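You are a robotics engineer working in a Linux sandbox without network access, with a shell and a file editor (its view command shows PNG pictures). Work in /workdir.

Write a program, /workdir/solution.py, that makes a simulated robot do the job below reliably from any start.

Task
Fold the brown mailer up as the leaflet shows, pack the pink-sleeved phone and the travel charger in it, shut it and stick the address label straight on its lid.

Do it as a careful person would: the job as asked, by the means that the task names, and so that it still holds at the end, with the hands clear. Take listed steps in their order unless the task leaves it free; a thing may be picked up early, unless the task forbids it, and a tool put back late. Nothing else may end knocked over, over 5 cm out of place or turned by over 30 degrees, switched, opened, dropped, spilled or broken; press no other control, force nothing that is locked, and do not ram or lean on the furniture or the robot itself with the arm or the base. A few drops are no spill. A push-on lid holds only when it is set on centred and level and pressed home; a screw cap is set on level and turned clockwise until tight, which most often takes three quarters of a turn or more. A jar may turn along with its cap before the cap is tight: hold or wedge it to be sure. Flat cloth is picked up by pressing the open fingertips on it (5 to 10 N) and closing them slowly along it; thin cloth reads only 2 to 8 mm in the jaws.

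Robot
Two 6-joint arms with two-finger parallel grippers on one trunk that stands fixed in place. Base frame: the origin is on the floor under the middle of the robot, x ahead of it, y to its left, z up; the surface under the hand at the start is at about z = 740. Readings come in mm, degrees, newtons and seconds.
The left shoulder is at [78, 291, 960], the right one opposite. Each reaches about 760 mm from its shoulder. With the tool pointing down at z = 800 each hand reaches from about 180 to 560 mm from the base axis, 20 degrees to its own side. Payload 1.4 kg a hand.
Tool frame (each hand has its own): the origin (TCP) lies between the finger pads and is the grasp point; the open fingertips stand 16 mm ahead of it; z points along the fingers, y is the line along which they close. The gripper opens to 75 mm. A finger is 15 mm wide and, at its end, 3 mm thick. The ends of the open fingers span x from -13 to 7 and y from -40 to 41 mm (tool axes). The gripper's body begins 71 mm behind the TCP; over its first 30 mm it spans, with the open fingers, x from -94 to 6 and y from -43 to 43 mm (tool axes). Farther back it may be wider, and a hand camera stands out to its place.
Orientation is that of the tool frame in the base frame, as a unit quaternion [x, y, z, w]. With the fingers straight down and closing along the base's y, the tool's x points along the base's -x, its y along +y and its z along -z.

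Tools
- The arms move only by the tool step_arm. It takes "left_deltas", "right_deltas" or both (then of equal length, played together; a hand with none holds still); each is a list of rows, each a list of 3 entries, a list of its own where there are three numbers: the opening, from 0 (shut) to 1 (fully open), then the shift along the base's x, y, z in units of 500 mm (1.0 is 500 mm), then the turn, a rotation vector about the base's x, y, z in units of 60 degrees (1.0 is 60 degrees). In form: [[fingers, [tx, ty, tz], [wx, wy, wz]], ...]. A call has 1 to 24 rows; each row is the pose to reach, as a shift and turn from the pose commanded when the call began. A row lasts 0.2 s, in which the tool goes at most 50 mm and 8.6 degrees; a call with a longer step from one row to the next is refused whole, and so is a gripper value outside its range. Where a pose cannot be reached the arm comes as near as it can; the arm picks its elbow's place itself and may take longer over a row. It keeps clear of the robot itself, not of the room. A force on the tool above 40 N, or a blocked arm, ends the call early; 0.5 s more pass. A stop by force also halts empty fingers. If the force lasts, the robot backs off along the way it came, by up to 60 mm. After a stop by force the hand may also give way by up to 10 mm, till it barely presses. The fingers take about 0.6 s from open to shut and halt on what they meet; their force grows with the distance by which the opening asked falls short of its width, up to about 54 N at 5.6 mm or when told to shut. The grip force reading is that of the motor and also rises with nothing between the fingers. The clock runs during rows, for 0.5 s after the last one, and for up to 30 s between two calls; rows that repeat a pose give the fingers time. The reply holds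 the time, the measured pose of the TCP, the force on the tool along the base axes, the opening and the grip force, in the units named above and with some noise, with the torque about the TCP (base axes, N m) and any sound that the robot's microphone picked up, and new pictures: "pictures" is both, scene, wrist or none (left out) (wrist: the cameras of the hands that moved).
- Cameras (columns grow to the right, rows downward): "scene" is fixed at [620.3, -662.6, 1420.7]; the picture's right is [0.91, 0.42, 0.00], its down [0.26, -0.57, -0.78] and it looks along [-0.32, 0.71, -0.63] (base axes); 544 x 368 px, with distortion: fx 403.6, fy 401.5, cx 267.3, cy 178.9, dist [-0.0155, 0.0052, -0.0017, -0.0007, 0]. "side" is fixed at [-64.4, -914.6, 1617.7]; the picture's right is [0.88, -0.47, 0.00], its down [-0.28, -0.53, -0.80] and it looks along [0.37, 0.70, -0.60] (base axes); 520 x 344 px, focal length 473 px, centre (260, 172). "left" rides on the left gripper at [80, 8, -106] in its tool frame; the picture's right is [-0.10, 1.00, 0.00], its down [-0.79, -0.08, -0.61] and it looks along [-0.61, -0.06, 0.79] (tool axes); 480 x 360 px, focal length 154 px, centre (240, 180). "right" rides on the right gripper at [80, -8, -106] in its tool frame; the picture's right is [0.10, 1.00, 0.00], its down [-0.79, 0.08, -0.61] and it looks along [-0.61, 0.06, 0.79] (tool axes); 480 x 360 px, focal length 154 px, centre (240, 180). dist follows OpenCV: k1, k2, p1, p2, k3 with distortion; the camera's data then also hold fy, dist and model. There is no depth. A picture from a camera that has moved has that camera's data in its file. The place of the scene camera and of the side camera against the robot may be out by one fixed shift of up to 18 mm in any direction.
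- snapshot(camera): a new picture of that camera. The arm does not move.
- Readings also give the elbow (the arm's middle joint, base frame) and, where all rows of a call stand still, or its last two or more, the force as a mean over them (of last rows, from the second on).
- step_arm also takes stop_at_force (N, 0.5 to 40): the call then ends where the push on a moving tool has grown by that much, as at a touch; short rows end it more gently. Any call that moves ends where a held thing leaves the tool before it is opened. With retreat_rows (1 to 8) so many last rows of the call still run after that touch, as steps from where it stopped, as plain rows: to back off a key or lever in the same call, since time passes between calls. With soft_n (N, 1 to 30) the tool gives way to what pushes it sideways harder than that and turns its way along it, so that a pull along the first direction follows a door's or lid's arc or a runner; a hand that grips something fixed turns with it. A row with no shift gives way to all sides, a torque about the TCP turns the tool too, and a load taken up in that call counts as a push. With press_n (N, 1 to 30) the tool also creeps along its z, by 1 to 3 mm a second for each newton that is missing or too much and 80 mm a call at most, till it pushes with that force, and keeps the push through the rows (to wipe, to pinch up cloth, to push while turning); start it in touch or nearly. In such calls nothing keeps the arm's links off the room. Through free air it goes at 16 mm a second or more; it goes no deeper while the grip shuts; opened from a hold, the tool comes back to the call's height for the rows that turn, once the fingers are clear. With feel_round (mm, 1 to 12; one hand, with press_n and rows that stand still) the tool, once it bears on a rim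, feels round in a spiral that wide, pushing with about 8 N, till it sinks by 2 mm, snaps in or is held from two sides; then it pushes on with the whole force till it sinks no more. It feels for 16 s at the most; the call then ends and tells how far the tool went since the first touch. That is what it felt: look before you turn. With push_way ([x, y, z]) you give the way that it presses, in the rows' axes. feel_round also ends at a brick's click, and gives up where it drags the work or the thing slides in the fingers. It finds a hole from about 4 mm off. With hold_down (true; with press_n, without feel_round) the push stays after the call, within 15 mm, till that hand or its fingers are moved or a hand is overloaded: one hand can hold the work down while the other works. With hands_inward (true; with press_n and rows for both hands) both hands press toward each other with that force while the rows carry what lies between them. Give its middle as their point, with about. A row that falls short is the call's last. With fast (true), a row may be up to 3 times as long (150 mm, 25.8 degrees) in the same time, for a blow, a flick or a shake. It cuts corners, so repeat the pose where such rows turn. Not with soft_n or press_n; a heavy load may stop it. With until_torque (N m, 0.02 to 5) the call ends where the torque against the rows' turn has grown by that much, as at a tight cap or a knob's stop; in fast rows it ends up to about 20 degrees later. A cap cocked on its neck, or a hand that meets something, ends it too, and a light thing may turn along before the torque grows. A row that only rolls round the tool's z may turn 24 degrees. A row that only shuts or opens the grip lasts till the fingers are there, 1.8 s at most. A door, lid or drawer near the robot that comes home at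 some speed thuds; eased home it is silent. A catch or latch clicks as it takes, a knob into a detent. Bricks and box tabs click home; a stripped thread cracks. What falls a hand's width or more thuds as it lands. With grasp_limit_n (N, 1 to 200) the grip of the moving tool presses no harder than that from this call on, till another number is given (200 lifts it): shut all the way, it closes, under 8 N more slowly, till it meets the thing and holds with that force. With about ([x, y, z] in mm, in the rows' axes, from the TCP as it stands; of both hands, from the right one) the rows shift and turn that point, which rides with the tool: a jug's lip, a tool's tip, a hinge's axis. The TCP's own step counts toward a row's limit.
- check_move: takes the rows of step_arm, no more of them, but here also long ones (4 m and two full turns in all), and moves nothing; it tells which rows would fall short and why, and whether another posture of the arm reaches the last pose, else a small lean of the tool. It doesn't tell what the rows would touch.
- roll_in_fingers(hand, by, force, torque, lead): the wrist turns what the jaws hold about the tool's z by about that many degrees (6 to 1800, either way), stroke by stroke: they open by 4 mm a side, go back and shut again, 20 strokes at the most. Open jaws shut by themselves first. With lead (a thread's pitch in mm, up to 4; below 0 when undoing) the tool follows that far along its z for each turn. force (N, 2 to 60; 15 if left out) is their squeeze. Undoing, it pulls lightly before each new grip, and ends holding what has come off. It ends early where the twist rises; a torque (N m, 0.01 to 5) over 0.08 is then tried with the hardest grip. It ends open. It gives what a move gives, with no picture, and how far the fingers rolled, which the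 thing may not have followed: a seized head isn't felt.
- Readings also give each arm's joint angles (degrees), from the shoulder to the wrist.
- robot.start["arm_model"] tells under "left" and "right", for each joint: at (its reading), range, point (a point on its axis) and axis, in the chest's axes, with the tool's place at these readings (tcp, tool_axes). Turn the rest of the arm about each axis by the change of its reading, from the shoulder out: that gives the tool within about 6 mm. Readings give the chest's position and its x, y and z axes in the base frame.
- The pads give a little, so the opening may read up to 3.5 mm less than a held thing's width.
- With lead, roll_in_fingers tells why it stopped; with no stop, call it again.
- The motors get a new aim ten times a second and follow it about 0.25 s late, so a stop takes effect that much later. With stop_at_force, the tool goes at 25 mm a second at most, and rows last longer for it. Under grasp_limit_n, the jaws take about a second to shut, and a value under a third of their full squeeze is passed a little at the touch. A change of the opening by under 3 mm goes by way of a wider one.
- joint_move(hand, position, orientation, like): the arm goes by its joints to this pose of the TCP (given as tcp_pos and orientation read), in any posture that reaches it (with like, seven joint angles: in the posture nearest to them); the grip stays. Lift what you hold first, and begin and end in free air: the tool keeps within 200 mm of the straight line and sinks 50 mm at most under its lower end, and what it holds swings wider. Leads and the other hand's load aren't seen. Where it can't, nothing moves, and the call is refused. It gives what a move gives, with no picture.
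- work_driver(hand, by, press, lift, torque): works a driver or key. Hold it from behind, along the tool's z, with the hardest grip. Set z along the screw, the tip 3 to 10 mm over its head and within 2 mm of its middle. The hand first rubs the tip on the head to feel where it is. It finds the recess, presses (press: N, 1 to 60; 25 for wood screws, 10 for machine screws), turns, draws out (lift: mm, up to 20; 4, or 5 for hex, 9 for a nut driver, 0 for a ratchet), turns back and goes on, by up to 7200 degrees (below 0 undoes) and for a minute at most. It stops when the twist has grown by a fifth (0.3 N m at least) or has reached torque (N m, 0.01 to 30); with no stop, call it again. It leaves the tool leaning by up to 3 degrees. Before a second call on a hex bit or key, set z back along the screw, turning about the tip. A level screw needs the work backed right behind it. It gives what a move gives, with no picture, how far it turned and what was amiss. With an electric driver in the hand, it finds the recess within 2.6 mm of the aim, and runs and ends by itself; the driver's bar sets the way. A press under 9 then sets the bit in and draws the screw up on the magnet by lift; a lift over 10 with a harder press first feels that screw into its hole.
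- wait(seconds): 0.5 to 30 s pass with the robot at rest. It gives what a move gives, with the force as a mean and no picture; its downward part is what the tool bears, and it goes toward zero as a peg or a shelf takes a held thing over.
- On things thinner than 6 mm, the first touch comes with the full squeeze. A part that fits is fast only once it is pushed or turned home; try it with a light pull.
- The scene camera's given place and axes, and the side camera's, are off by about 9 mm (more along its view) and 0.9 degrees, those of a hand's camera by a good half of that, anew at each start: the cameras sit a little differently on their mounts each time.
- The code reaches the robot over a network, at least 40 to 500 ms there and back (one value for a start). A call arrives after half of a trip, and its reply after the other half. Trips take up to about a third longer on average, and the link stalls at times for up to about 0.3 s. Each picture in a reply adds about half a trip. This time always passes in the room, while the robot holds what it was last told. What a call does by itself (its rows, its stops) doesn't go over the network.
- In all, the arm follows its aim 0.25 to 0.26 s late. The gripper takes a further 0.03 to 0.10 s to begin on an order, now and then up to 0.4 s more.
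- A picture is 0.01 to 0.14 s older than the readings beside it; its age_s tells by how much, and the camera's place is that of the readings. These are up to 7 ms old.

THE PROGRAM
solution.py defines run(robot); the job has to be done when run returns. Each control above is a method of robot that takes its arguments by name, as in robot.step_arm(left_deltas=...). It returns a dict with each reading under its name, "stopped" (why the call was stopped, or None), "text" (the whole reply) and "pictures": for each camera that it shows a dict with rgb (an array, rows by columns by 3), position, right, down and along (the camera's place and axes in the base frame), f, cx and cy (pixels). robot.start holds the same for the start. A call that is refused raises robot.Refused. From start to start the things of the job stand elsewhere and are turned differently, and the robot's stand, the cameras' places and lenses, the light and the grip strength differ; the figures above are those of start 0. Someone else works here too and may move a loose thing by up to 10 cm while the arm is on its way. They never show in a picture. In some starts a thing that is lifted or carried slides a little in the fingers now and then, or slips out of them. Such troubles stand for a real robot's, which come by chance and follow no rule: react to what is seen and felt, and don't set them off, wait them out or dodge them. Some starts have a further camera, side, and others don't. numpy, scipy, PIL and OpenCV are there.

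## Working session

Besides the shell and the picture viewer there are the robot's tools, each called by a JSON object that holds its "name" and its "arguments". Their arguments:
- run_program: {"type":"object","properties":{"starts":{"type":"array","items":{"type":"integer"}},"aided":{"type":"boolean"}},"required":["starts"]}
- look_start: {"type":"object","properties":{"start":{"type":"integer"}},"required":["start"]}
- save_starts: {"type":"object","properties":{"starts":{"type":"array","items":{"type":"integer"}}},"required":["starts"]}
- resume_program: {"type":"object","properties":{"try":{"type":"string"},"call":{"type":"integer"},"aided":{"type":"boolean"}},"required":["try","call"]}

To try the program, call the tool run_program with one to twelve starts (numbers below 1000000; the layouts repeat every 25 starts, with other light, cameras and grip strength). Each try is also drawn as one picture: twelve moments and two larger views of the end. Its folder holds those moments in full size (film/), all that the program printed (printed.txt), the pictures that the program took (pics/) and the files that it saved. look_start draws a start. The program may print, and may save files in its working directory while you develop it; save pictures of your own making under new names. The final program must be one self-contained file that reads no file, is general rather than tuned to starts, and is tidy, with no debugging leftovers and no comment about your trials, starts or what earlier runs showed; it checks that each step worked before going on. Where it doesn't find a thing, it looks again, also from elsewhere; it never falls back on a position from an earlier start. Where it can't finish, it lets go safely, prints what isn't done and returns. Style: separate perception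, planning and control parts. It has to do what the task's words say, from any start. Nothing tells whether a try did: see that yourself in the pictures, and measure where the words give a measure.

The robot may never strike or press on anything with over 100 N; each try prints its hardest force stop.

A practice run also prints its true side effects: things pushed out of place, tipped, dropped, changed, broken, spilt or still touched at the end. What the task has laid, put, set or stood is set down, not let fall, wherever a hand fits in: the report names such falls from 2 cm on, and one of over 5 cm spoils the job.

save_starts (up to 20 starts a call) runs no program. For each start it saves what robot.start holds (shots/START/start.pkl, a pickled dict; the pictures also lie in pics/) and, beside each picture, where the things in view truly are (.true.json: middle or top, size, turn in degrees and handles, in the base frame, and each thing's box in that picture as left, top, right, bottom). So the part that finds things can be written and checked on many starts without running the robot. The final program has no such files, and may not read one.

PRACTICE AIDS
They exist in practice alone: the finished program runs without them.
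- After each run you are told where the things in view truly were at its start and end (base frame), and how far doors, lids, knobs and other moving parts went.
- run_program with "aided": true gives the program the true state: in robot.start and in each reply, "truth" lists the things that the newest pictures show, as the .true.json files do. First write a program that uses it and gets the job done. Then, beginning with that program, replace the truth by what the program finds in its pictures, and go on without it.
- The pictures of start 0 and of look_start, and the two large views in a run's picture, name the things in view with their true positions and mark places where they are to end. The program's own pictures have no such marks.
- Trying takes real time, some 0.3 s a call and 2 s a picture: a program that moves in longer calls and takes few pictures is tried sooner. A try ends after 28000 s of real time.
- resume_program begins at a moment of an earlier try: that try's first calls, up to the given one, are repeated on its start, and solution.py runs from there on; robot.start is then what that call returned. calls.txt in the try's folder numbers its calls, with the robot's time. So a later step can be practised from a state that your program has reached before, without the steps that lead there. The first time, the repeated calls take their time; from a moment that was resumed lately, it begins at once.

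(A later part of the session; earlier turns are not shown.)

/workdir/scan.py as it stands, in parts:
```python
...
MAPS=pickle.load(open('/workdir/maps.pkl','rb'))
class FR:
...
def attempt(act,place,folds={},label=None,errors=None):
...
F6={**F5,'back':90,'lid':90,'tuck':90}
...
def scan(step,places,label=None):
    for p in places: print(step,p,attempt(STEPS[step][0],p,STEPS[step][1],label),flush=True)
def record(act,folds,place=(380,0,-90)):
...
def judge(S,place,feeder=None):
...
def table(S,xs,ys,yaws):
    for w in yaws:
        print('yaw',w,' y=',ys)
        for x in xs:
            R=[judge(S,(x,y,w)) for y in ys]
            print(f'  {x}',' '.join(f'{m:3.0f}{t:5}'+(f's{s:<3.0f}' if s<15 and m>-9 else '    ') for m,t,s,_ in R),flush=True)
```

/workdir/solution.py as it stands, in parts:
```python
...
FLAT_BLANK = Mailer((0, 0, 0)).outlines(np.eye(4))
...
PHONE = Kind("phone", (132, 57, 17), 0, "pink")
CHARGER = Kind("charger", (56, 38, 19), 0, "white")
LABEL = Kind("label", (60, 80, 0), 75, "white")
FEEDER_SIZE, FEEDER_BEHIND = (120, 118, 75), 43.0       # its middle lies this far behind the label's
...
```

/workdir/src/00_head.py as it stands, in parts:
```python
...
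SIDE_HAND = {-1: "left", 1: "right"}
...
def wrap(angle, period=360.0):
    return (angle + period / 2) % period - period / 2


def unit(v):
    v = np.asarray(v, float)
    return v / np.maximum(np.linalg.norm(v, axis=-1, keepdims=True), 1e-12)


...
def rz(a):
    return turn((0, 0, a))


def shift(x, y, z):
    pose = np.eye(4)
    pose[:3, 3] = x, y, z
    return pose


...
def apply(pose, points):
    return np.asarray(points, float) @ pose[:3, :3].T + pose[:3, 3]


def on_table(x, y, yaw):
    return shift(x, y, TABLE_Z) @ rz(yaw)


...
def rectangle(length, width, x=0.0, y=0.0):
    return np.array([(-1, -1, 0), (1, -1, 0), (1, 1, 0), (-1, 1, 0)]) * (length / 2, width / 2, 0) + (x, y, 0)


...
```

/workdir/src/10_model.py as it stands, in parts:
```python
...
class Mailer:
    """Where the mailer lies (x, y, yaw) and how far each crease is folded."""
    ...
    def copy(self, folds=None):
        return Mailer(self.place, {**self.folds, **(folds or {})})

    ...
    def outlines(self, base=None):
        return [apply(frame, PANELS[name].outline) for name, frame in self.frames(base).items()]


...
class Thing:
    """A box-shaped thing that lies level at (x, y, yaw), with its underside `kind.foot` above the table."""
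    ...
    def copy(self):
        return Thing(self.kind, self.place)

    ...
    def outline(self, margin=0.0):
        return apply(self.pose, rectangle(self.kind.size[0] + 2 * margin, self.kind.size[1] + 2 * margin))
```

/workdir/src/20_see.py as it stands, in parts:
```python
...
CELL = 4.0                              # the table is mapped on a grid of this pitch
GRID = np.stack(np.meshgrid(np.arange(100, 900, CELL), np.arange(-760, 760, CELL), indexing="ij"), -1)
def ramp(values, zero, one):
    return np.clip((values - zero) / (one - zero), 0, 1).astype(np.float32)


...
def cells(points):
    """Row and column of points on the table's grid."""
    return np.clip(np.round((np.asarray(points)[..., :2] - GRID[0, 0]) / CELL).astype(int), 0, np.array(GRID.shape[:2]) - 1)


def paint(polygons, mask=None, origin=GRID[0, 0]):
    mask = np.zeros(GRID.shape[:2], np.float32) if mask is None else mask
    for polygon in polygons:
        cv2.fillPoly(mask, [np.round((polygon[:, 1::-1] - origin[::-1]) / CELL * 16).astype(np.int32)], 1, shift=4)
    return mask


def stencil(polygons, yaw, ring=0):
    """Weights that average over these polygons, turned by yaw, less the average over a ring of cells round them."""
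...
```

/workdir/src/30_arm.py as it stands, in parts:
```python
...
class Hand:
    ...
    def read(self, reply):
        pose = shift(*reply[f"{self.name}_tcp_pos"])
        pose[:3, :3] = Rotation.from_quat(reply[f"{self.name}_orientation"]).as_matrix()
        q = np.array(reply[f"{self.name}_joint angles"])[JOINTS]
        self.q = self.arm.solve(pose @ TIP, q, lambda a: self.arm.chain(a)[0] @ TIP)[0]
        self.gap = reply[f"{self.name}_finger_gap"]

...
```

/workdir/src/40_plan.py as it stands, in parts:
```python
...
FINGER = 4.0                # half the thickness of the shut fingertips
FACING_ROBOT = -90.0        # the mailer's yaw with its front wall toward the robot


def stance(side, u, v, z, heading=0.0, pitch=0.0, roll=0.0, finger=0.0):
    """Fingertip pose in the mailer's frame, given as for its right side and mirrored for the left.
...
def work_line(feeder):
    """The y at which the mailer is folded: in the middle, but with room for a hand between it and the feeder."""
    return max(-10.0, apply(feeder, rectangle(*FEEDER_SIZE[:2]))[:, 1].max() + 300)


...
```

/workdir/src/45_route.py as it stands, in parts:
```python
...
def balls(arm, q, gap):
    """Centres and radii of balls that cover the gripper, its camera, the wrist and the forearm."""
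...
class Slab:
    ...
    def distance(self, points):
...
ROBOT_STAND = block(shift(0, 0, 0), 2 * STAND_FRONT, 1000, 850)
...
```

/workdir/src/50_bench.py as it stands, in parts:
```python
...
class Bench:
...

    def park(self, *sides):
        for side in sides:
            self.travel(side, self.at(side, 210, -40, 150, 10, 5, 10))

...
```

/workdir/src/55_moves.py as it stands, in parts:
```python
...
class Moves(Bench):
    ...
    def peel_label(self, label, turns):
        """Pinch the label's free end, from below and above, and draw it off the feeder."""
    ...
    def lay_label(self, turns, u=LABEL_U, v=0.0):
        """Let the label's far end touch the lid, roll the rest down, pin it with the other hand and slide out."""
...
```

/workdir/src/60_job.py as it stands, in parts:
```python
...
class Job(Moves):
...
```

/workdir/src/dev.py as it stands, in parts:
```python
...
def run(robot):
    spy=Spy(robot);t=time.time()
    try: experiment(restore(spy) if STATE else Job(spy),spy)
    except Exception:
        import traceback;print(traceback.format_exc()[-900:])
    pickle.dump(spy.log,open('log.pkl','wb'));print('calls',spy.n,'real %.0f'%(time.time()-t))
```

```bash
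cd /workdir
cat > t32.py <<'E'
exec(open('scan.py').read())
opts=[(25,90,0),(25,90,15),(25,90,-15),(25,90,30),(15,90,0),(25,-90,0),(25,-90,15),(25,-90,-15)]
print(opts)
for o in opts:
    S=record(lambda j:j.lay_label(o[1:]),F6);print(o,[judge(S,p)[:3] for p in ((400,20,-90),(400,-20,-90),(400,20,-75),(400,20,-105))])
R={o:record(lambda j:j.peel_label(Thing(LABEL,(380,0,-90)),o),F6) for o in opts}
for k in range(25):
    p=MAPS[k][3]['label'];f=on_table(*p)@shift(0,FEEDER_BEHIND,0)
    print(k,p,'line %.0f'%work_line(f),' '.join('%3.0f%-3s%-4s'%(m,t[:2],'s%.0f'%s if s<10 else '') for m,t,s,_ in (judge(R[o],p) for o in opts)))
E
python3 t32.py | sed 's/np.float64//g; s/\([0-9]\)\.[0-9]\{3,\}/\1/g'
```

```text
[(25, 90, 0), (25, 90, 15), (25, 90, -15), (25, 90, 30), (15, 90, 0), (25, -90, 0), (25, -90, 15), (25, -90, -15)]
(25, 90, 0) [((40), 'r4lay', (51)), ((41), 'l3lay', (51)), ((41), 'r2lay', (42)), ((35), 'l3lay', (55))]
(25, 90, 15) [((41), 'r2lay', (46)), ((32), 'r2lay', (46)), ((29), 'r2lay', (44)), ((35), 'l3lay', (49))]
(25, 90, -15) [((34), 'r4lay', (52)), ((34), 'r4lay', (52)), ((37), 'r4lay', (44)), ((11), 'r3lay', (61))]
(25, 90, 30) [((28), 'r2lay', (45)), ((19), 'r2lay', (45)), ((20), 'r2lay', (49)), ((35), 'l3lay', (45))]
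(15, 90, 0) [((40), 'r4lay', (51)), ((41), 'l3lay', (51)), ((41), 'r2lay', (42)), ((35), 'l3lay', (55))]
(25, -90, 0) [(-9, 'rxlay', 99), (-9, 'rxlay', 99), ((3), 'r5lay', (64)), (-9, 'rxlay', 99)]
(25, -90, 15) [(-9, 'rxlay', 99), (-9, 'rxlay', 99), (-9, 'rxlay', 99), (-9, 'rxlay', 99)]
(25, -90, -15) [(-9, 'rxlay', (74)), (-9, 'rxlay', (52)), ((12), 'r5lay', (68)), (-9, 'rxlay', 99)]
0 [ 313. -327.  -85.] line 42  12r2        8r5       14r2       -9rx       22r2       18r2       13r2       27r2     
1 [ 301. -481.  -80.] line -10  -9rx       -9rx       -9rx       -9rx       -9rx       42r3       31r2       26r3     
2 [ 326. -352.  -87.] line 13  14r2        4r5       15r2       -9rx       23r5       22r2       16r2       32r2     
3 [ 386. -332. -116.] line 29  37r2       28r2       43r3       23r2       41r3       11r5       -9rx       23r2     
4 [ 412. -398. -125.] line -10  45r2       36r2       43r3       31r2       40r3       12r5        0r5       22r5     
5 [ 438. -289.  -64.] line 110   5r5       -9rx       15r5       -9rx        7r5       50r2       40r2       39r3     
6 [ 435. -446.  -85.] line -10   3r5       -9rx       12r5       -9rx        4r5       50r3       46r2       35r3     
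7 [ 248. -292.  -61.] line 110  -9rx       -9rx       -9rx s9    -9rx        6r5 s-8   15r2 s-1    6r2 s-4   26r2 s4  
8 [ 467. -341.  -82.] line 33  19r5        9r5       27r5       -9rx       20r5       50r5       43r5       45r3     
9 [ 356. -334.  -77.] line 47  13r5       -9rx       17r2       -9rx       14r5       30r2       22r2       41r2     
10 [ 356. -456.  -62.] line -10  -9rx       -9rx       -9rx       -9rx       -9rx       37r3       42r2       18r3     
11 [ 438. -191. -117.] line 170  42r3       50r2       22r3       36r2       31r3       -9rx       -9rx       -9rx     
12 [ 352. -476. -102.] line -10  13r5        0r5       24r5       -9rx       14r5       39r2       31r2       44r3     
13 [ 387. -311.  -65.] line 86   1r5       -9rx       13r5       -9rx        3r5       40r2       29r2       39r3     
14 [ 322. -439.  -91.] line -10   1r5       -9rx       14r2       -9rx        4r5       33r2       23r2       39r3     
15 [ 362. -275. -114.] line 86  36r2       25r2       38r3       16r2       40r3       -9rx       -9rx       12r5     
16 [ 341. -324.  -98.] line 38  20r2       18r2       27r2       15r5       30r2       18r2       19r2       23r2     
17 [ 330. -287.  -82.] line 87  16r2       17r2       19r2       -9rx       26r2       19r2       16r2       26r2     
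18 [ 402. -392. -121.] line -10  40r2       33r2       46r3       29r2       42r3       17r5        5r5       27r5     
19 [ 294. -356.  -89.] line 6   9r2        1r5       10r2       -9rx       18r2       17r2       11r2       27r2     
20 [ 415. -405.  -89.] line -10  15r5        3r5       24r5       -9rx       15r5       45r2       37r2       44r3     
21 [ 329. -454.  -59.] line -10  -9rx       -9rx       -9rx       -9rx       -9rx       35r3       39r2       17r3     
22 [ 275. -352. -103.] line 10   9r2        8r2 s9    15r2       -9rx       18r2        9r2 s-2    8r2 s9    15r2 s-5 
23 [ 348. -296.  -84.] line 74  19r2       19r5       23r2        1r5       29r2       22r2       19r2       29r2     
24 [ 308. -375. -118.] line -10  19r2       14r2       28r2       13r2       28r2       13r2        8r5       14r2 s10 
```

```bash
cd /workdir
python3 - <<'E'
s=open('src/40_plan.py').read()
s+='''

BLANK_MIDDLE = np.array([0.0, 53.0, 0.0])       # the flat blank turns in the least room about this point
SEATS = np.array([(152, -63, 1, -1), (152, 63, 1, 1), (105, 119, 1, 0.35), (87.5, 224, 0.8, 0.6), (0, -109, 0, -1)])
SEAT_PAIRS = [(0, 1), (0, 2), (0, 3), (1, 4), (2, 4), (3, 4)]


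def cages():
    """Pairs of corners of the blank that hold it between two fingertips: each is u, v and the way out of it."""
    for a, b in SEAT_PAIRS:
        for side in (-1, 1):
            pair = SEATS[a] * (side, 1, side, 1), SEATS[b] * (-side, 1, -side, 1)
            yield from (pair, pair[::-1])


def slide_way(table, start, goal):
    """Places, a few degrees and millimetres apart, through which the flat blank gets past all that must stay put."""
    danger = ramp(table.room, 30, 0) ** 2
    shape = [outline - BLANK_MIDDLE for outline in FLAT_BLANK]
    first, last = (tuple(cells(apply(on_table(*place), BLANK_MIDDLE))) for place in (start, goal))
    aside = ((GRID[..., 0] - GRID[last][0] + 20) / 40) ** 2 + ((GRID[..., 1] - GRID[last][1]) / 120) ** 2
    steps = np.array([(i, j) for i in range(-5, 6) for j in range(-5, 6) if np.hypot(i, j) < 5.2])
    short = wrap(goal[2] - start[2])
    ways = []
    for angle in [short] + [short - np.copysign(360, short)] * int(abs(short) > 120):
        count = int(max(abs(angle) / 10, np.linalg.norm(np.subtract(first, last)) / 4)) + 1
        yaws = start[2] + np.linspace(0, angle, count + 1)
        costs = [np.full(danger.shape, np.inf)]
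        costs[0][first] = 0
        for yaw in yaws[1:]:
            reach = np.min([np.roll(costs[-1], step, (0, 1)) + 0.01 * step @ step for step in steps], axis=0)
            costs.append(reach + 1 + 0.3 * aside + 3000 * cv2.filter2D(danger, -1, stencil(shape, yaw)))
        way = [np.array(last)]
        for cost in costs[-2::-1]:
            way.append(min(way[-1] + steps, key=lambda cell: cost[tuple(cell)] + 0.01 * np.sum((cell - way[-1]) ** 2)))
        places = [(*(GRID[tuple(cell)] - apply(rz(yaw), BLANK_MIDDLE)[:2]), yaw) for cell, yaw in zip(way[::-1], yaws)]
        ways.append((costs[-1][last], np.array([start] + places[1:-1] + [(*goal[:2], yaws[-1])])))
    return min(ways, key=lambda way: way[0])[1]


def seat_pose(side, place, seat, out=0.0):
    """Pose of the shut fingertips on the table in a corner of the blank, or this far out of it."""
    x, y, _ = apply(on_table(*place), (*(seat[:2] + out * unit(seat[2:])), 0))
    return on_table(x, y, FACING_ROBOT) @ stance(side, 0, 0, 0, 35, 14)


def best_cage(table, way):
    """The corners by which the hands can lead the blank farthest along the way, and that part of the way."""
    def stages(cage):
        for count, place in enumerate(way):
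            tips = np.array([seat_pose(side, place, seat, 6)[:3, 3] for side, seat in zip(SIDE_HAND, cage)])
            far = np.linalg.norm(tips[:, :2] - SHOULDERS, axis=1).max()
            if far > 505 or tips[:, 0].min() < max(table.edge + 15, 295) or tips[0, 1] - tips[1, 1] < 170:
                return count
        return len(way)

    cage = max(cages(), key=stages)
    return cage, way[:stages(cage)]
'''
s=s.replace('''FACING_ROBOT = -90.0        # the mailer's yaw with its front wall toward the robot
''','''FACING_ROBOT = -90.0        # the mailer's yaw with its front wall toward the robot
SHOULDERS = np.array([(78, 291), (78, -291)])
''')
open('src/40_plan.py','w').write(s)
E
cat > t33.py <<'E'
exec(open('scan.py').read())
import time
ims=[]
for k in range(25):
    e,room,b,th=MAPS[k];T=object.__new__(Table);T.edge,T.room=e,np.array(room,np.float32)
    line=work_line(on_table(*th['label'])@shift(0,FEEDER_BEHIND,0))
    def room_of(p): return min(T.room[paint(Mailer(p).outlines())>0])
    goal=np.array([max(400,e+78),line,-80.]);place=np.array(b,float);s='';t=time.time();allw=[]
    rs=[round(room_of((x,line,-80))) for x in (385,395,405)]
    for n in range(7):
        if np.abs(np.r_[place[:2]-goal[:2],wrap(place[2]-goal[2])]).max()<3: break
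        way=slide_way(T,place,goal);cage,part=best_cage(T,way)
        s+=f' [{len(part)}/{len(way)} {cage[0][:2]}{cage[1][:2]}]'
        if len(part)<2: s+=' STUCK';break
        place=part[-1];allw+=list(part)
    print(k,e,np.array(b),'room0 %.0f goal'%room_of(b),rs,'min %.0f'%min([room_of(p) for p in allw]+[99]),s.replace('.',''),'%.1fs'%(time.time()-t))
    I=np.dstack([np.minimum(T.room*8,120).astype(np.uint8)]*3).copy()
    for p in allw: I[paint(Mailer(p).outlines())>0,1]=200
    I[paint(Mailer(b).outlines())>0,2]=255
    for n,K in(('phone',PHONE),('charger',CHARGER)): I[paint([Thing(K,th[n]).outline()])>0]=(255,80,255)
    I[int((e-100)/4)]=(255,0,0)
    I=I[:170,50:340][::-1,::-1].copy();cv2.putText(I,str(k),(5,15),0,.5,(255,255,255));ims.append(I)
cv2.imwrite('v/a.png',np.vstack([np.hstack(ims[i:i+5]) for i in range(0,25,5)]))
E
python3 t33.py
```

```text
0 180.0 [465.  80.  96.] room0 12 goal [64, 53, 44] min 12  [2/19 [152 -63][-152   63]] [8/18 [105 119][-152  -63]] [8/11 [-105  119][   0 -109]] [4/4 [-152   63][152 -63]] 6.9s
1 228.0 [ 433. -201.  -59.] room0 48 goal [66, 62, 59] min 48  [12/12 [-152   63][152 -63]] 0.7s
2 232.0 [395. -31. -90.] room0 20 goal [24, 16, 4] min 9  [5/5 [-152  -63][152  63]] 0.3s
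3 280.0 [405.  33. -97.] room0 76 goal [84, 82, 73] min 76  [3/3 [-152  -63][152  63]] 0.2s
4 328.0 [514.  86. 160.] room0 113 goal [84, 92, 104] min 28  [7/14 [  -0 -109][105 119]] [6/8 [-152  -63][105 119]] [1/3 [-152  -63][152  63]] STUCK 1.7s
5 332.0 [424.  85. -90.] room0 75 goal [84, 92, 104] min 75  [4/4 [-152   63][152 -63]] 0.3s
6 280.0 [521. -64.  38.] room0 28 goal [84, 81, 71] min 28  [4/13 [ 88 224][-152  -63]] [7/10 [-105  119][   0 -109]] [4/4 [-152   63][152 -63]] 1.8s
7 180.0 [478.  49. 179.] room0 20 goal [47, 36, 28] min 20  [7/12 [  -0 -109][152  63]] [6/6 [-152  -63][152  63]] 1.3s
8 328.0 [450. -41. -64.] room0 24 goal [84, 92, 104] min 24  [6/6 [-152   63][152 -63]] 0.4s
9 228.0 [350.  92. -68.] room0 28 goal [21, 13, 4] min 6  [6/6 [-152   63][152 -63]] 0.4s
10 228.0 [ 480.  -20. -150.] room0 41 goal [84, 90, 79] min 41  [5/9 [  -0 -109][152  63]] [5/5 [-152  -63][152  63]] 0.8s
11 328.0 [477.  48. -54.] room0 22 goal [84, 92, 104] min 22  [9/9 [-152   63][152 -63]] 0.6s
12 228.0 [508. -56.  87.] room0 52 goal [61, 57, 54] min 28  [8/18 [105 119][-152  -63]] [8/11 [-105  119][   0 -109]] [4/4 [-152   63][152 -63]] 3.5s
13 232.0 [458.  -6. -34.] room0 76 goal [84, 81, 72] min 62  [6/6 [-152   63][152 -63]] 0.3s
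14 228.0 [420. -90. -86.] room0 24 goal [60, 48, 40] min 24  [7/7 [-152  -63][152  63]] 0.4s
15 280.0 [425.   5. -84.] room0 20 goal [84, 80, 70] min 20  [7/7 [-152  -63][152  63]] 0.5s
16 280.0 [521.   8. 134.] room0 40 goal [56, 46, 36] min 24  [5/16 [152 -63][-88 224]] [7/12 [  -0 -109][105 119]] [6/6 [-152  -63][152  63]] 3.7s
17 280.0 [378.  92. -89.] room0 88 goal [84, 88, 88] min 88  [3/3 [-152  -63][152  63]] 0.2s
18 232.0 [ 475. -107.  -48.] room0 84 goal [66, 64, 62] min 62  [8/8 [-152   63][152 -63]] 0.5s
19 184.0 [ 480.   66. -152.] room0 26 goal [52, 40, 32] min 26  [4/9 [  -0 -109][152  63]] [6/6 [-152  -63][152  63]] 0.9s
20 332.0 [459. -73. -74.] room0 48 goal [84, 92, 104] min 48  [6/6 [-152   63][152 -63]] 0.4s
21 232.0 [ 411.  -96. -129.] room0 44 goal [35, 29, 18] min 22  [10/10 [-152  -63][152  63]] 0.6s
22 180.0 [411. -37.  62.] room0 0 goal [12, 0, 0] min 0  [7/16 [105 119][  -0 -109]] [7/10 [-105  119][   0 -109]] [4/4 [-152   63][152 -63]] 3.4s
23 180.0 [ 364.   64. -110.] room0 48 goal [36, 25, 16] min 20  [5/5 [-152  -63][152  63]] 0.3s
24 232.0 [ 478. -124.  -32.] room0 64 goal [84, 92, 84] min 64  [8/8 [-152   63][152 -63]] 0.5s
```

View /workdir/v/a.png

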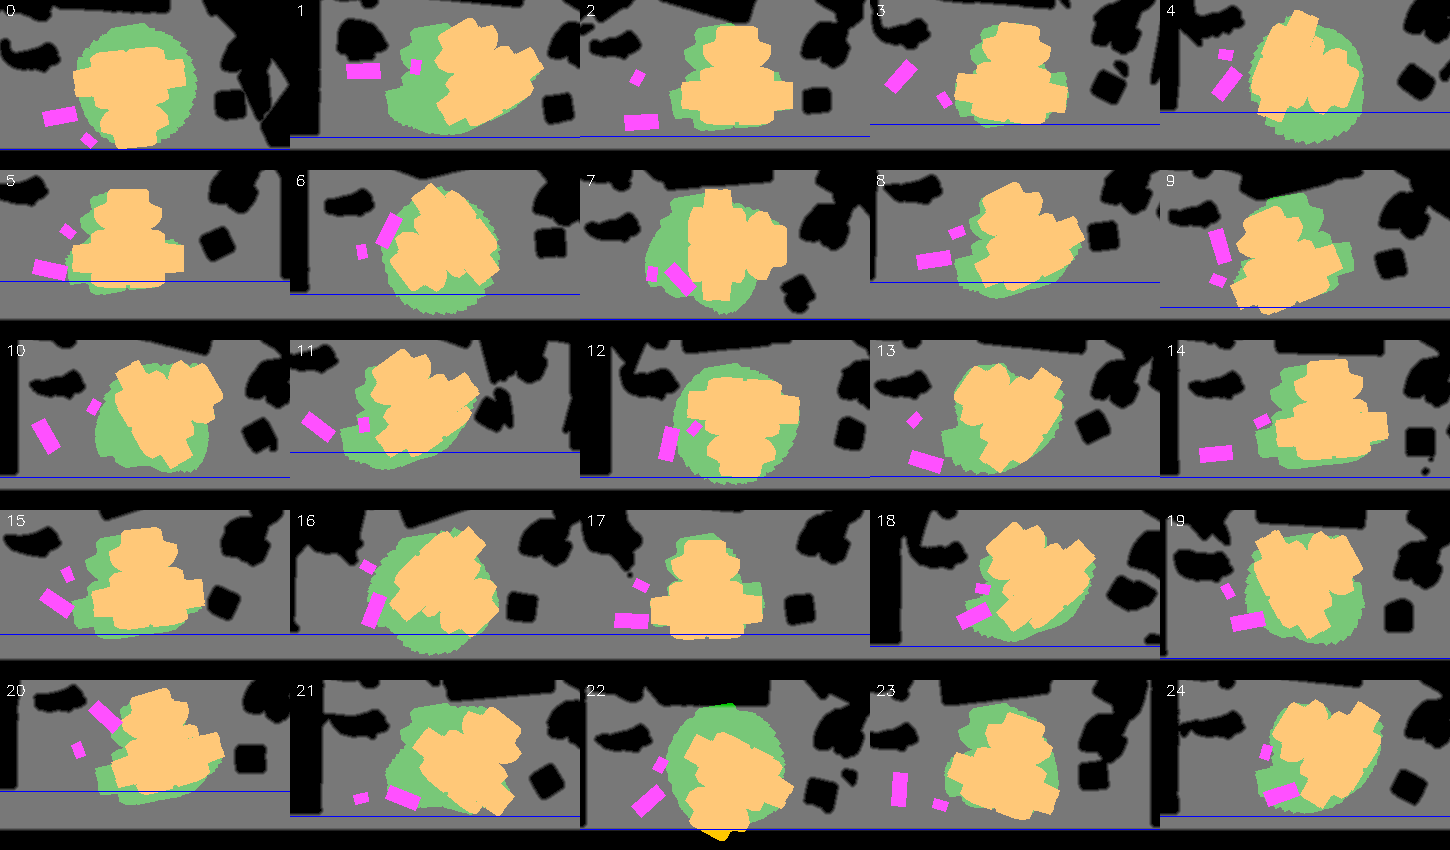

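```bash
cd /workdir && python3 - <<'E'
s=open('src/40_plan.py').read()
s=s[:s.index('def cages():')]+'''def seat_pose(side, place, seat, out=0.0):
    """Pose of the shut fingertips on the table in a corner of the blank, or this far out of it."""
    x, y, _ = apply(on_table(*place), (*(seat[:2] + out * unit(seat[2:])), 0))
    return on_table(x, y, FACING_ROBOT) @ stance(side, 0, 0, 0, 35, 14)


class Slide:
    """A way for the flat blank, in small stages, past all that must stay put and within both hands' reach.

    The hands lead the blank in a cage: one fingertip in each of two opposite corners of its outline.
    """

    CAGES = [(SEATS[a] * (s, 1, s, 1), SEATS[b] * (-s, 1, -s, 1))[::order]
             for a, b in SEAT_PAIRS for s in (-1, 1) for order in (-1, 1)]

    def __init__(self, table, start, goal):
        self.danger = ramp(table.room, 30, 0) ** 2
        self.within = [(np.linalg.norm(GRID - shoulder, axis=-1) < 505) & (GRID[..., 0] > max(table.edge + 15, 295))
                       for shoulder in SHOULDERS]
        short = wrap(goal[2] - start[2])
        angles = [short] + [short - np.copysign(360, short)] * int(abs(short) > 130)
        self.places = min((self._way(start, goal, angle) for angle in angles), key=lambda way: way[0])[1]

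    def _fits(self, cage, yaw):
        """Where the blank's middle may lie for the hands to reach this cage."""
        tips = [apply(rz(yaw), (*seat[:2], 0) - BLANK_MIDDLE)[:2] for seat in cage]
        left, right = (np.roll(area, -np.round(tip / CELL).astype(int), (0, 1)) for area, tip in zip(self.within, tips))
        return left & right & (tips[0][1] - tips[1][1] > 170)

    def _way(self, start, goal, angle):
        first, last = (cells(apply(on_table(*place), BLANK_MIDDLE)) for place in (start, goal))
        aside = np.sum(((GRID - GRID[tuple(last)] + (12, 0)) / (70, 200)) ** 2, axis=-1)
        steps = np.array([(i, j) for i in range(-5, 6) for j in range(-5, 6)])
        yaws = start[2] + np.linspace(0, angle, int(max(abs(angle) / 10, np.abs(first - last).max() / 4)) + 2)
        costs = [np.full(aside.shape, 1e6)]
        costs[0][tuple(first)] = 0
        for before, yaw in zip(yaws, yaws[1:]):
            held = np.any([self._fits(cage, before) & self._fits(cage, yaw) for cage in self.CAGES], axis=0)
            risk = cv2.filter2D(self.danger, -1, stencil([o - BLANK_MIDDLE for o in FLAT_BLANK], yaw))
            costs.append(cv2.erode(costs[-1], np.ones((11, 11))) + 1 + aside + 3000 * risk
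                         + 10 * cv2.blur(1.0 - held, (7, 7)))
        way = [last]
        for cost in costs[-2::-1]:
            way.append(min(way[-1] + steps, key=lambda cell: cost[tuple(cell)] + 0.004 * np.sum((cell - way[-1]) ** 2)))
        places = [(*(GRID[tuple(cell)] - apply(rz(yaw), BLANK_MIDDLE)[:2]), yaw) for cell, yaw in zip(way[::-1], yaws)]
        return costs[-1][tuple(last)], np.array([start] + places[1:-1] + [(*goal[:2], yaws[-1])])

    def first_stroke(self):
        """The cage in which the blank gets farthest, and the places that it passes."""
        def stages(cage):
            fits = [self._fits(cage, p[2])[tuple(cells(apply(on_table(*p), BLANK_MIDDLE)))] for p in self.places]
            return (fits + [False]).index(False)

        cage = max(self.CAGES, key=stages)
        return cage, self.places[:stages(cage)]


def stations(table, feeder):
    """The mailer's place for each part of the work: where the hands reach it and have room."""
    line = work_line(feeder)
    x = next((x for x in (400, 392, 385) if table.room[paint(Mailer((x, line, -80)).outlines()) > 0].min() > 12), 378)
    y = max(min(line, 45), line - 53)
    return {"front": (max(x, table.edge + 78), line, -80), "back": (min(x, 388), line, -100),
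            "ears": (400 - max(0, y - 50) / 15, y, -90 + np.clip((y - 45) / 8, 0, 9)), "sides": (400, line, -90),
            "packing": (400, 20, -65), "lid": (400, 20, -90)}
'''
open('src/40_plan.py','w').write(s)
s=open('t33.py').read()
s=s.replace("goal=np.array([max(400,e+78),line,-80.])","goal=np.array(stations(T,on_table(*th['label'])@shift(0,FEEDER_BEHIND,0))['front'],float)").replace("way=slide_way(T,place,goal);cage,part=best_cage(T,way)","W=Slide(T,place,goal);way=W.places;cage,part=W.first_stroke()").replace("rs,'min","goal,'min")
open('t33.py','w').write(s)
E
python3 t33.py
```

```text
0 180.0 [465.  80.  96.] room0 12 goal [400.  42. -80.] min 12  [2/19 [152 -63][-152   63]] [9/18 [105 119][-152  -63]] [9/10 [-105  119][   0 -109]] [2/2 [-152   63][152 -63]] 3.6s
1 228.0 [ 433. -201.  -59.] room0 48 goal [400. -10. -80.] min 48  [12/12 [-152   63][152 -63]] 0.5s
2 232.0 [395. -31. -90.] room0 20 goal [392.  13. -80.] min 17  [5/5 [-152  -63][152  63]] 0.2s
3 280.0 [405.  33. -97.] room0 76 goal [400.  29. -80.] min 76  [3/3 [-152  -63][152  63]] 0.1s
4 328.0 [514.  86. 160.] room0 113 goal [406. -10. -80.] min 36  [7/14 [  -0 -109][105 119]] [7/8 [-152  -63][105 119]] [3/3 [-152   63][152 -63]] 1.1s
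5 332.0 [424.  85. -90.] room0 75 goal [410. 110. -80.] min 75  [4/4 [-152   63][152 -63]] 0.2s
6 280.0 [521. -64.  38.] room0 28 goal [400. -10. -80.] min 28  [4/13 [ 88 224][-152  -63]] [9/10 [-105  119][   0 -109]] [2/2 [-152   63][152 -63]] 1.1s
7 180.0 [478.  49. 179.] room0 20 goal [400. 110. -80.] min 20  [8/12 [  -0 -109][105 119]] [5/5 [-152  -63][152  63]] 0.7s
8 328.0 [450. -41. -64.] room0 24 goal [406.  33. -80.] min 24  [5/5 [-152   63][152 -63]] 0.3s
9 228.0 [350.  92. -68.] room0 28 goal [392.  47. -80.] min 13  [5/5 [-152   63][152 -63]] 0.2s
10 228.0 [ 480.  -20. -150.] room0 41 goal [400. -10. -80.] min 41  [5/9 [  -0 -109][152  63]] [5/5 [-152  -63][152  63]] 0.5s
11 328.0 [477.  48. -54.] room0 22 goal [406. 170. -80.] min 22  [8/8 [-152   63][152 -63]] 0.3s
12 228.0 [508. -56.  87.] room0 52 goal [400. -10. -80.] min 28  [8/18 [105 119][-152  -63]] [10/11 [-105  119][   0 -109]] [2/2 [-152   63][152 -63]] 2.0s
13 232.0 [458.  -6. -34.] room0 76 goal [400.  86. -80.] min 60  [6/6 [-152   63][152 -63]] 0.2s
14 228.0 [420. -90. -86.] room0 24 goal [400. -10. -80.] min 24  [7/7 [-152  -63][152  63]] 0.3s
15 280.0 [425.   5. -84.] room0 20 goal [400.  86. -80.] min 20  [7/7 [-152  -63][152  63]] 0.3s
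16 280.0 [521.   8. 134.] room0 40 goal [400.  38. -80.] min 28  [5/16 [152 -63][-88 224]] [8/12 [  -0 -109][105 119]] [5/5 [-152  -63][152  63]] 2.1s
17 280.0 [378.  92. -89.] room0 88 goal [400.  87. -80.] min 88  [3/3 [-152  -63][152  63]] 0.1s
18 232.0 [ 475. -107.  -48.] room0 84 goal [400. -10. -80.] min 57  [6/6 [-152   63][152 -63]] 0.2s
19 184.0 [ 480.   66. -152.] room0 26 goal [400.   6. -80.] min 26  [5/9 [  -0 -109][152  63]] [5/5 [-152  -63][152  63]] 0.6s
20 332.0 [459. -73. -74.] room0 48 goal [410. -10. -80.] min 48  [5/5 [-152   63][152 -63]] 0.2s
21 232.0 [ 411.  -96. -129.] room0 44 goal [400. -10. -80.] min 22  [10/10 [-152  -63][152  63]] 0.4s
22 180.0 [411. -37.  62.] room0 0 goal [378.  10. -80.] min 0  [8/16 [105 119][  -0 -109]] [5/9 [-105  119][   0 -109]] [5/5 [-152   63][152 -63]] 1.9s
23 180.0 [ 364.   64. -110.] room0 48 goal [400.  74. -80.] min 20  [5/5 [-152  -63][152  63]] 0.2s
24 232.0 [ 478. -124.  -32.] room0 64 goal [400. -10. -80.] min 64  [7/7 [-152   63][152 -63]] 0.3s
```

```bash
cd /workdir && python3 - <<'E'
s=open('src/40_plan.py').read()
s+='''

def grasps(kind, leans=((5, 0),)):
    """Fingertip poses, in a thing's own frame, that take it across its width from either end."""
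    return [rz(end) @ stance(-1, 0, 0, kind.size[2] - 11, 90, pitch, roll) for pitch, roll in leans for end in (0, 180)]


LEANS = sorted(((pitch, roll) for pitch in (5, 20, 35, 50) for roll in (0, -12, 12, -24, 24)), key=lambda l: l[0] + 3 * abs(l[1]))


def parking_places(table, taken, thing):
    """Places clear of the `taken` cells where the left hand can leave a thing, the handiest first."""
    free = ((table.room > 16) & (GRID[..., 0] > table.edge + 4) & ~taken).astype(np.float32)
    span = np.linalg.norm(GRID - SHOULDERS[0], axis=-1)
    cost = np.abs(span - 350) + 0.3 * np.abs(GRID[..., 1] - thing.place[1]) + 2 * np.maximum(90 - table.room, 0)
    places = []
    for yaw in range(-180, 0, 15):
        crowded = 1 - cv2.filter2D(free, -1, stencil([rectangle(thing.kind.size[0] + 8, 84)], yaw))
        total = cost + 5000 * crowded + 1e4 * (GRID[..., 1] < 100)
        places.append((total.min() + abs(yaw + 135) / 3, (*GRID[np.unravel_index(total.argmin(), total.shape)], yaw)))
    return [place for _, place in sorted(places)]


def footprint(polygons, margin):
    return cv2.distanceTransform((paint(polygons) == 0).astype(np.uint8), cv2.DIST_L2, 5) * CELL <= margin
'''
open('src/40_plan.py','w').write(s)
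s=open('src/50_bench.py').read()
s=s.replace('''    def park(self, *sides):''','''    def leeway(self, side, poses):
        """Degrees that the joints have to spare in these fingertip poses, or millimetres to the robot's stand if fewer."""
        hand = self.rig[SIDE_HAND[side]]
        q, least = hand.plan, np.inf
        for pose in poses:
            q, miss = hand.arm.reach(pose, q)
            if miss > 1:
                return -np.inf
            centres, radii = balls(hand.arm, q, 0)
            least = min(least, np.abs(q - hand.arm.limits).min(), np.min(ROBOT_STAND.distance(centres) - radii) + 8)
        return least

    def park(self, *sides):''')
open('src/50_bench.py','w').write(s)
E
cat > t34.py <<'E'
exec(open('scan.py').read())
ims=[];job=Job(FR)
def ok(th,g): return job.leeway(-1,[shift(0,0,z)@th.pose@g for z in (0,70)])
for k in range(25):
    e,room,b,th=MAPS[k];T=object.__new__(Table);T.edge,T.room=e,np.array(room,np.float32)
    ST=stations(T,on_table(*th['label'])@shift(0,FEEDER_BEHIND,0));W=Slide(T,np.array(b,float),np.array(ST['front'],float))
    busy=footprint([o for p in list(W.places)+[ST[n] for n in('back','ears','sides')] for o in Mailer(p).outlines()],30)
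    TH={K:Thing(K,th[K.name]) for K in(PHONE,CHARGER)};s=''
    I=np.dstack([np.minimum(T.room*8,120).astype(np.uint8)]*3).copy();I[busy,1]=200
    for K in TH: I[paint([TH[K].outline()])>0]=(255,80,255)
    for K in(PHONE,CHARGER):
        t=TH[K];up=max(ok(t,g) for g in grasps(K));inway=(busy&(paint([t.outline()])>0)).any();s+=f' {K.name} up {up:.0f}'+' WAY'*int(inway)
        if inway or up<6:
            other=TH[CHARGER if K is PHONE else PHONE];taken=busy|footprint([other.outline()],16)
            gs=[(i,g) for i,g in enumerate(grasps(K,LEANS)) if ok(t,g)>=6][:4]
            got=next(((i,n,p,f) for i,g in gs for n,p in enumerate(parking_places(T,taken,t)) for f in(0,180) if ok(Thing(K,np.add(p,(0,0,f))),g)>=8 and max(ok(Thing(K,p),u) for u in grasps(K))>=10),None)
            if got: TH[K]=Thing(K,got[2]);s+=f' lean{LEANS[got[0]//2]} #{got[1]} {np.array(got[2])}';I[paint([TH[K].outline()])>0]=(0,255,255)
            else: s+=' NONE %d'%len(gs)
    print(k,s)
    I[int((e-100)/4)]=(255,0,0)
    I=I[:170,120:380][::-1,::-1].copy();cv2.putText(I,str(k),(5,15),0,.5,(255,255,255));ims.append(I)
cv2.imwrite('v/a.png',np.vstack([np.hstack(ims[i:i+5]) for i in range(0,25,5)]))
E
time python3 t34.py
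```

```text
0  phone up 37 charger up 11
1  phone up 31 charger up 9 WAY lean(5, 0) #0 [ 412.  288. -180.]
2  phone up 33 charger up 34
3  phone up 29 charger up 46 WAY lean(5, 0) #0 [ 424.  344. -135.]
4  phone up 39 WAY lean(5, 0) #0 [ 424.  344. -135.] charger up 16
5  phone up 44 WAY lean(5, 0) #0 [ 408.  412. -180.] charger up 22 WAY lean(5, 0) #0 [380. 492. -90.]
6  phone up 16 WAY lean(5, 0) #0 [ 412.  400. -135.] charger up 37
7  phone up 47 WAY lean(5, 0) #0 [ 380.  468. -135.] charger up 47 WAY lean(5, 0) #0 [ 324.  536. -135.]
8  phone up 34 WAY lean(5, 0) #0 [ 420.  372. -135.] charger up 23 WAY lean(5, 0) #0 [ 388.  464. -135.]
9  phone up 34 charger up 47 WAY lean(5, 0) #0 [ 396.  436. -135.]
10  phone up 43 charger up 25 WAY lean(5, 0) #0 [ 428.  324. -150.]
11  phone up 34 WAY lean(5, 0) #0 [376. 496. -90.] charger up 39 WAY lean(5, 0) #0 [ 476.  448. -120.]
12  phone up 47 WAY lean(5, 0) #0 [ 424.  332. -135.] charger up 36 WAY lean(5, 0) #0 [ 356.  388. -135.]
13  phone up 37 WAY lean(5, 0) #0 [ 380.  468. -135.] charger up 33
14  phone up 42 charger up 35 WAY lean(5, 0) #0 [ 428.  296. -135.]
15  phone up 42 WAY lean(5, 0) #0 [ 400.  428. -135.] charger up 24 WAY lean(5, 0) #0 [ 352.  508. -135.]
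16  phone up 46 WAY lean(5, 0) #0 [ 412.  396. -135.] charger up 17 WAY lean(5, 0) #0 [ 372.  480. -135.]
17  phone up 47 WAY lean(5, 0) #0 [ 400.  428. -135.] charger up 33 WAY lean(5, 0) #0 [ 352.  508. -135.]
18  phone up 46 WAY lean(5, 0) #0 [ 428.  328. -135.] charger up 31 WAY lean(5, 0) #0 [ 368.  392. -135.]
19  phone up 45 WAY lean(5, 0) #0 [ 404.  416. -135.] charger up 37
20  phone up -inf WAY lean(50, 0) #0 [ 424.  336. -135.] charger up 30
21  phone up 45 WAY lean(5, 0) #0 [ 424.  332. -135.] charger up 35
22  phone up 35 WAY lean(5, 0) #0 [ 404.  412. -135.] charger up 39 WAY lean(5, 0) #0 [ 360.  492. -135.]
23  phone up 45 charger up 30 WAY lean(5, 0) #0 [ 416.  380. -105.]
24  phone up 46 WAY lean(5, 0) #0 [ 428.  328. -135.] charger up 27 WAY lean(5, 0) #0 [ 400.  428. -135.]
real	2m12.340s
user	2m10.661s
sys	0m0.493s
```

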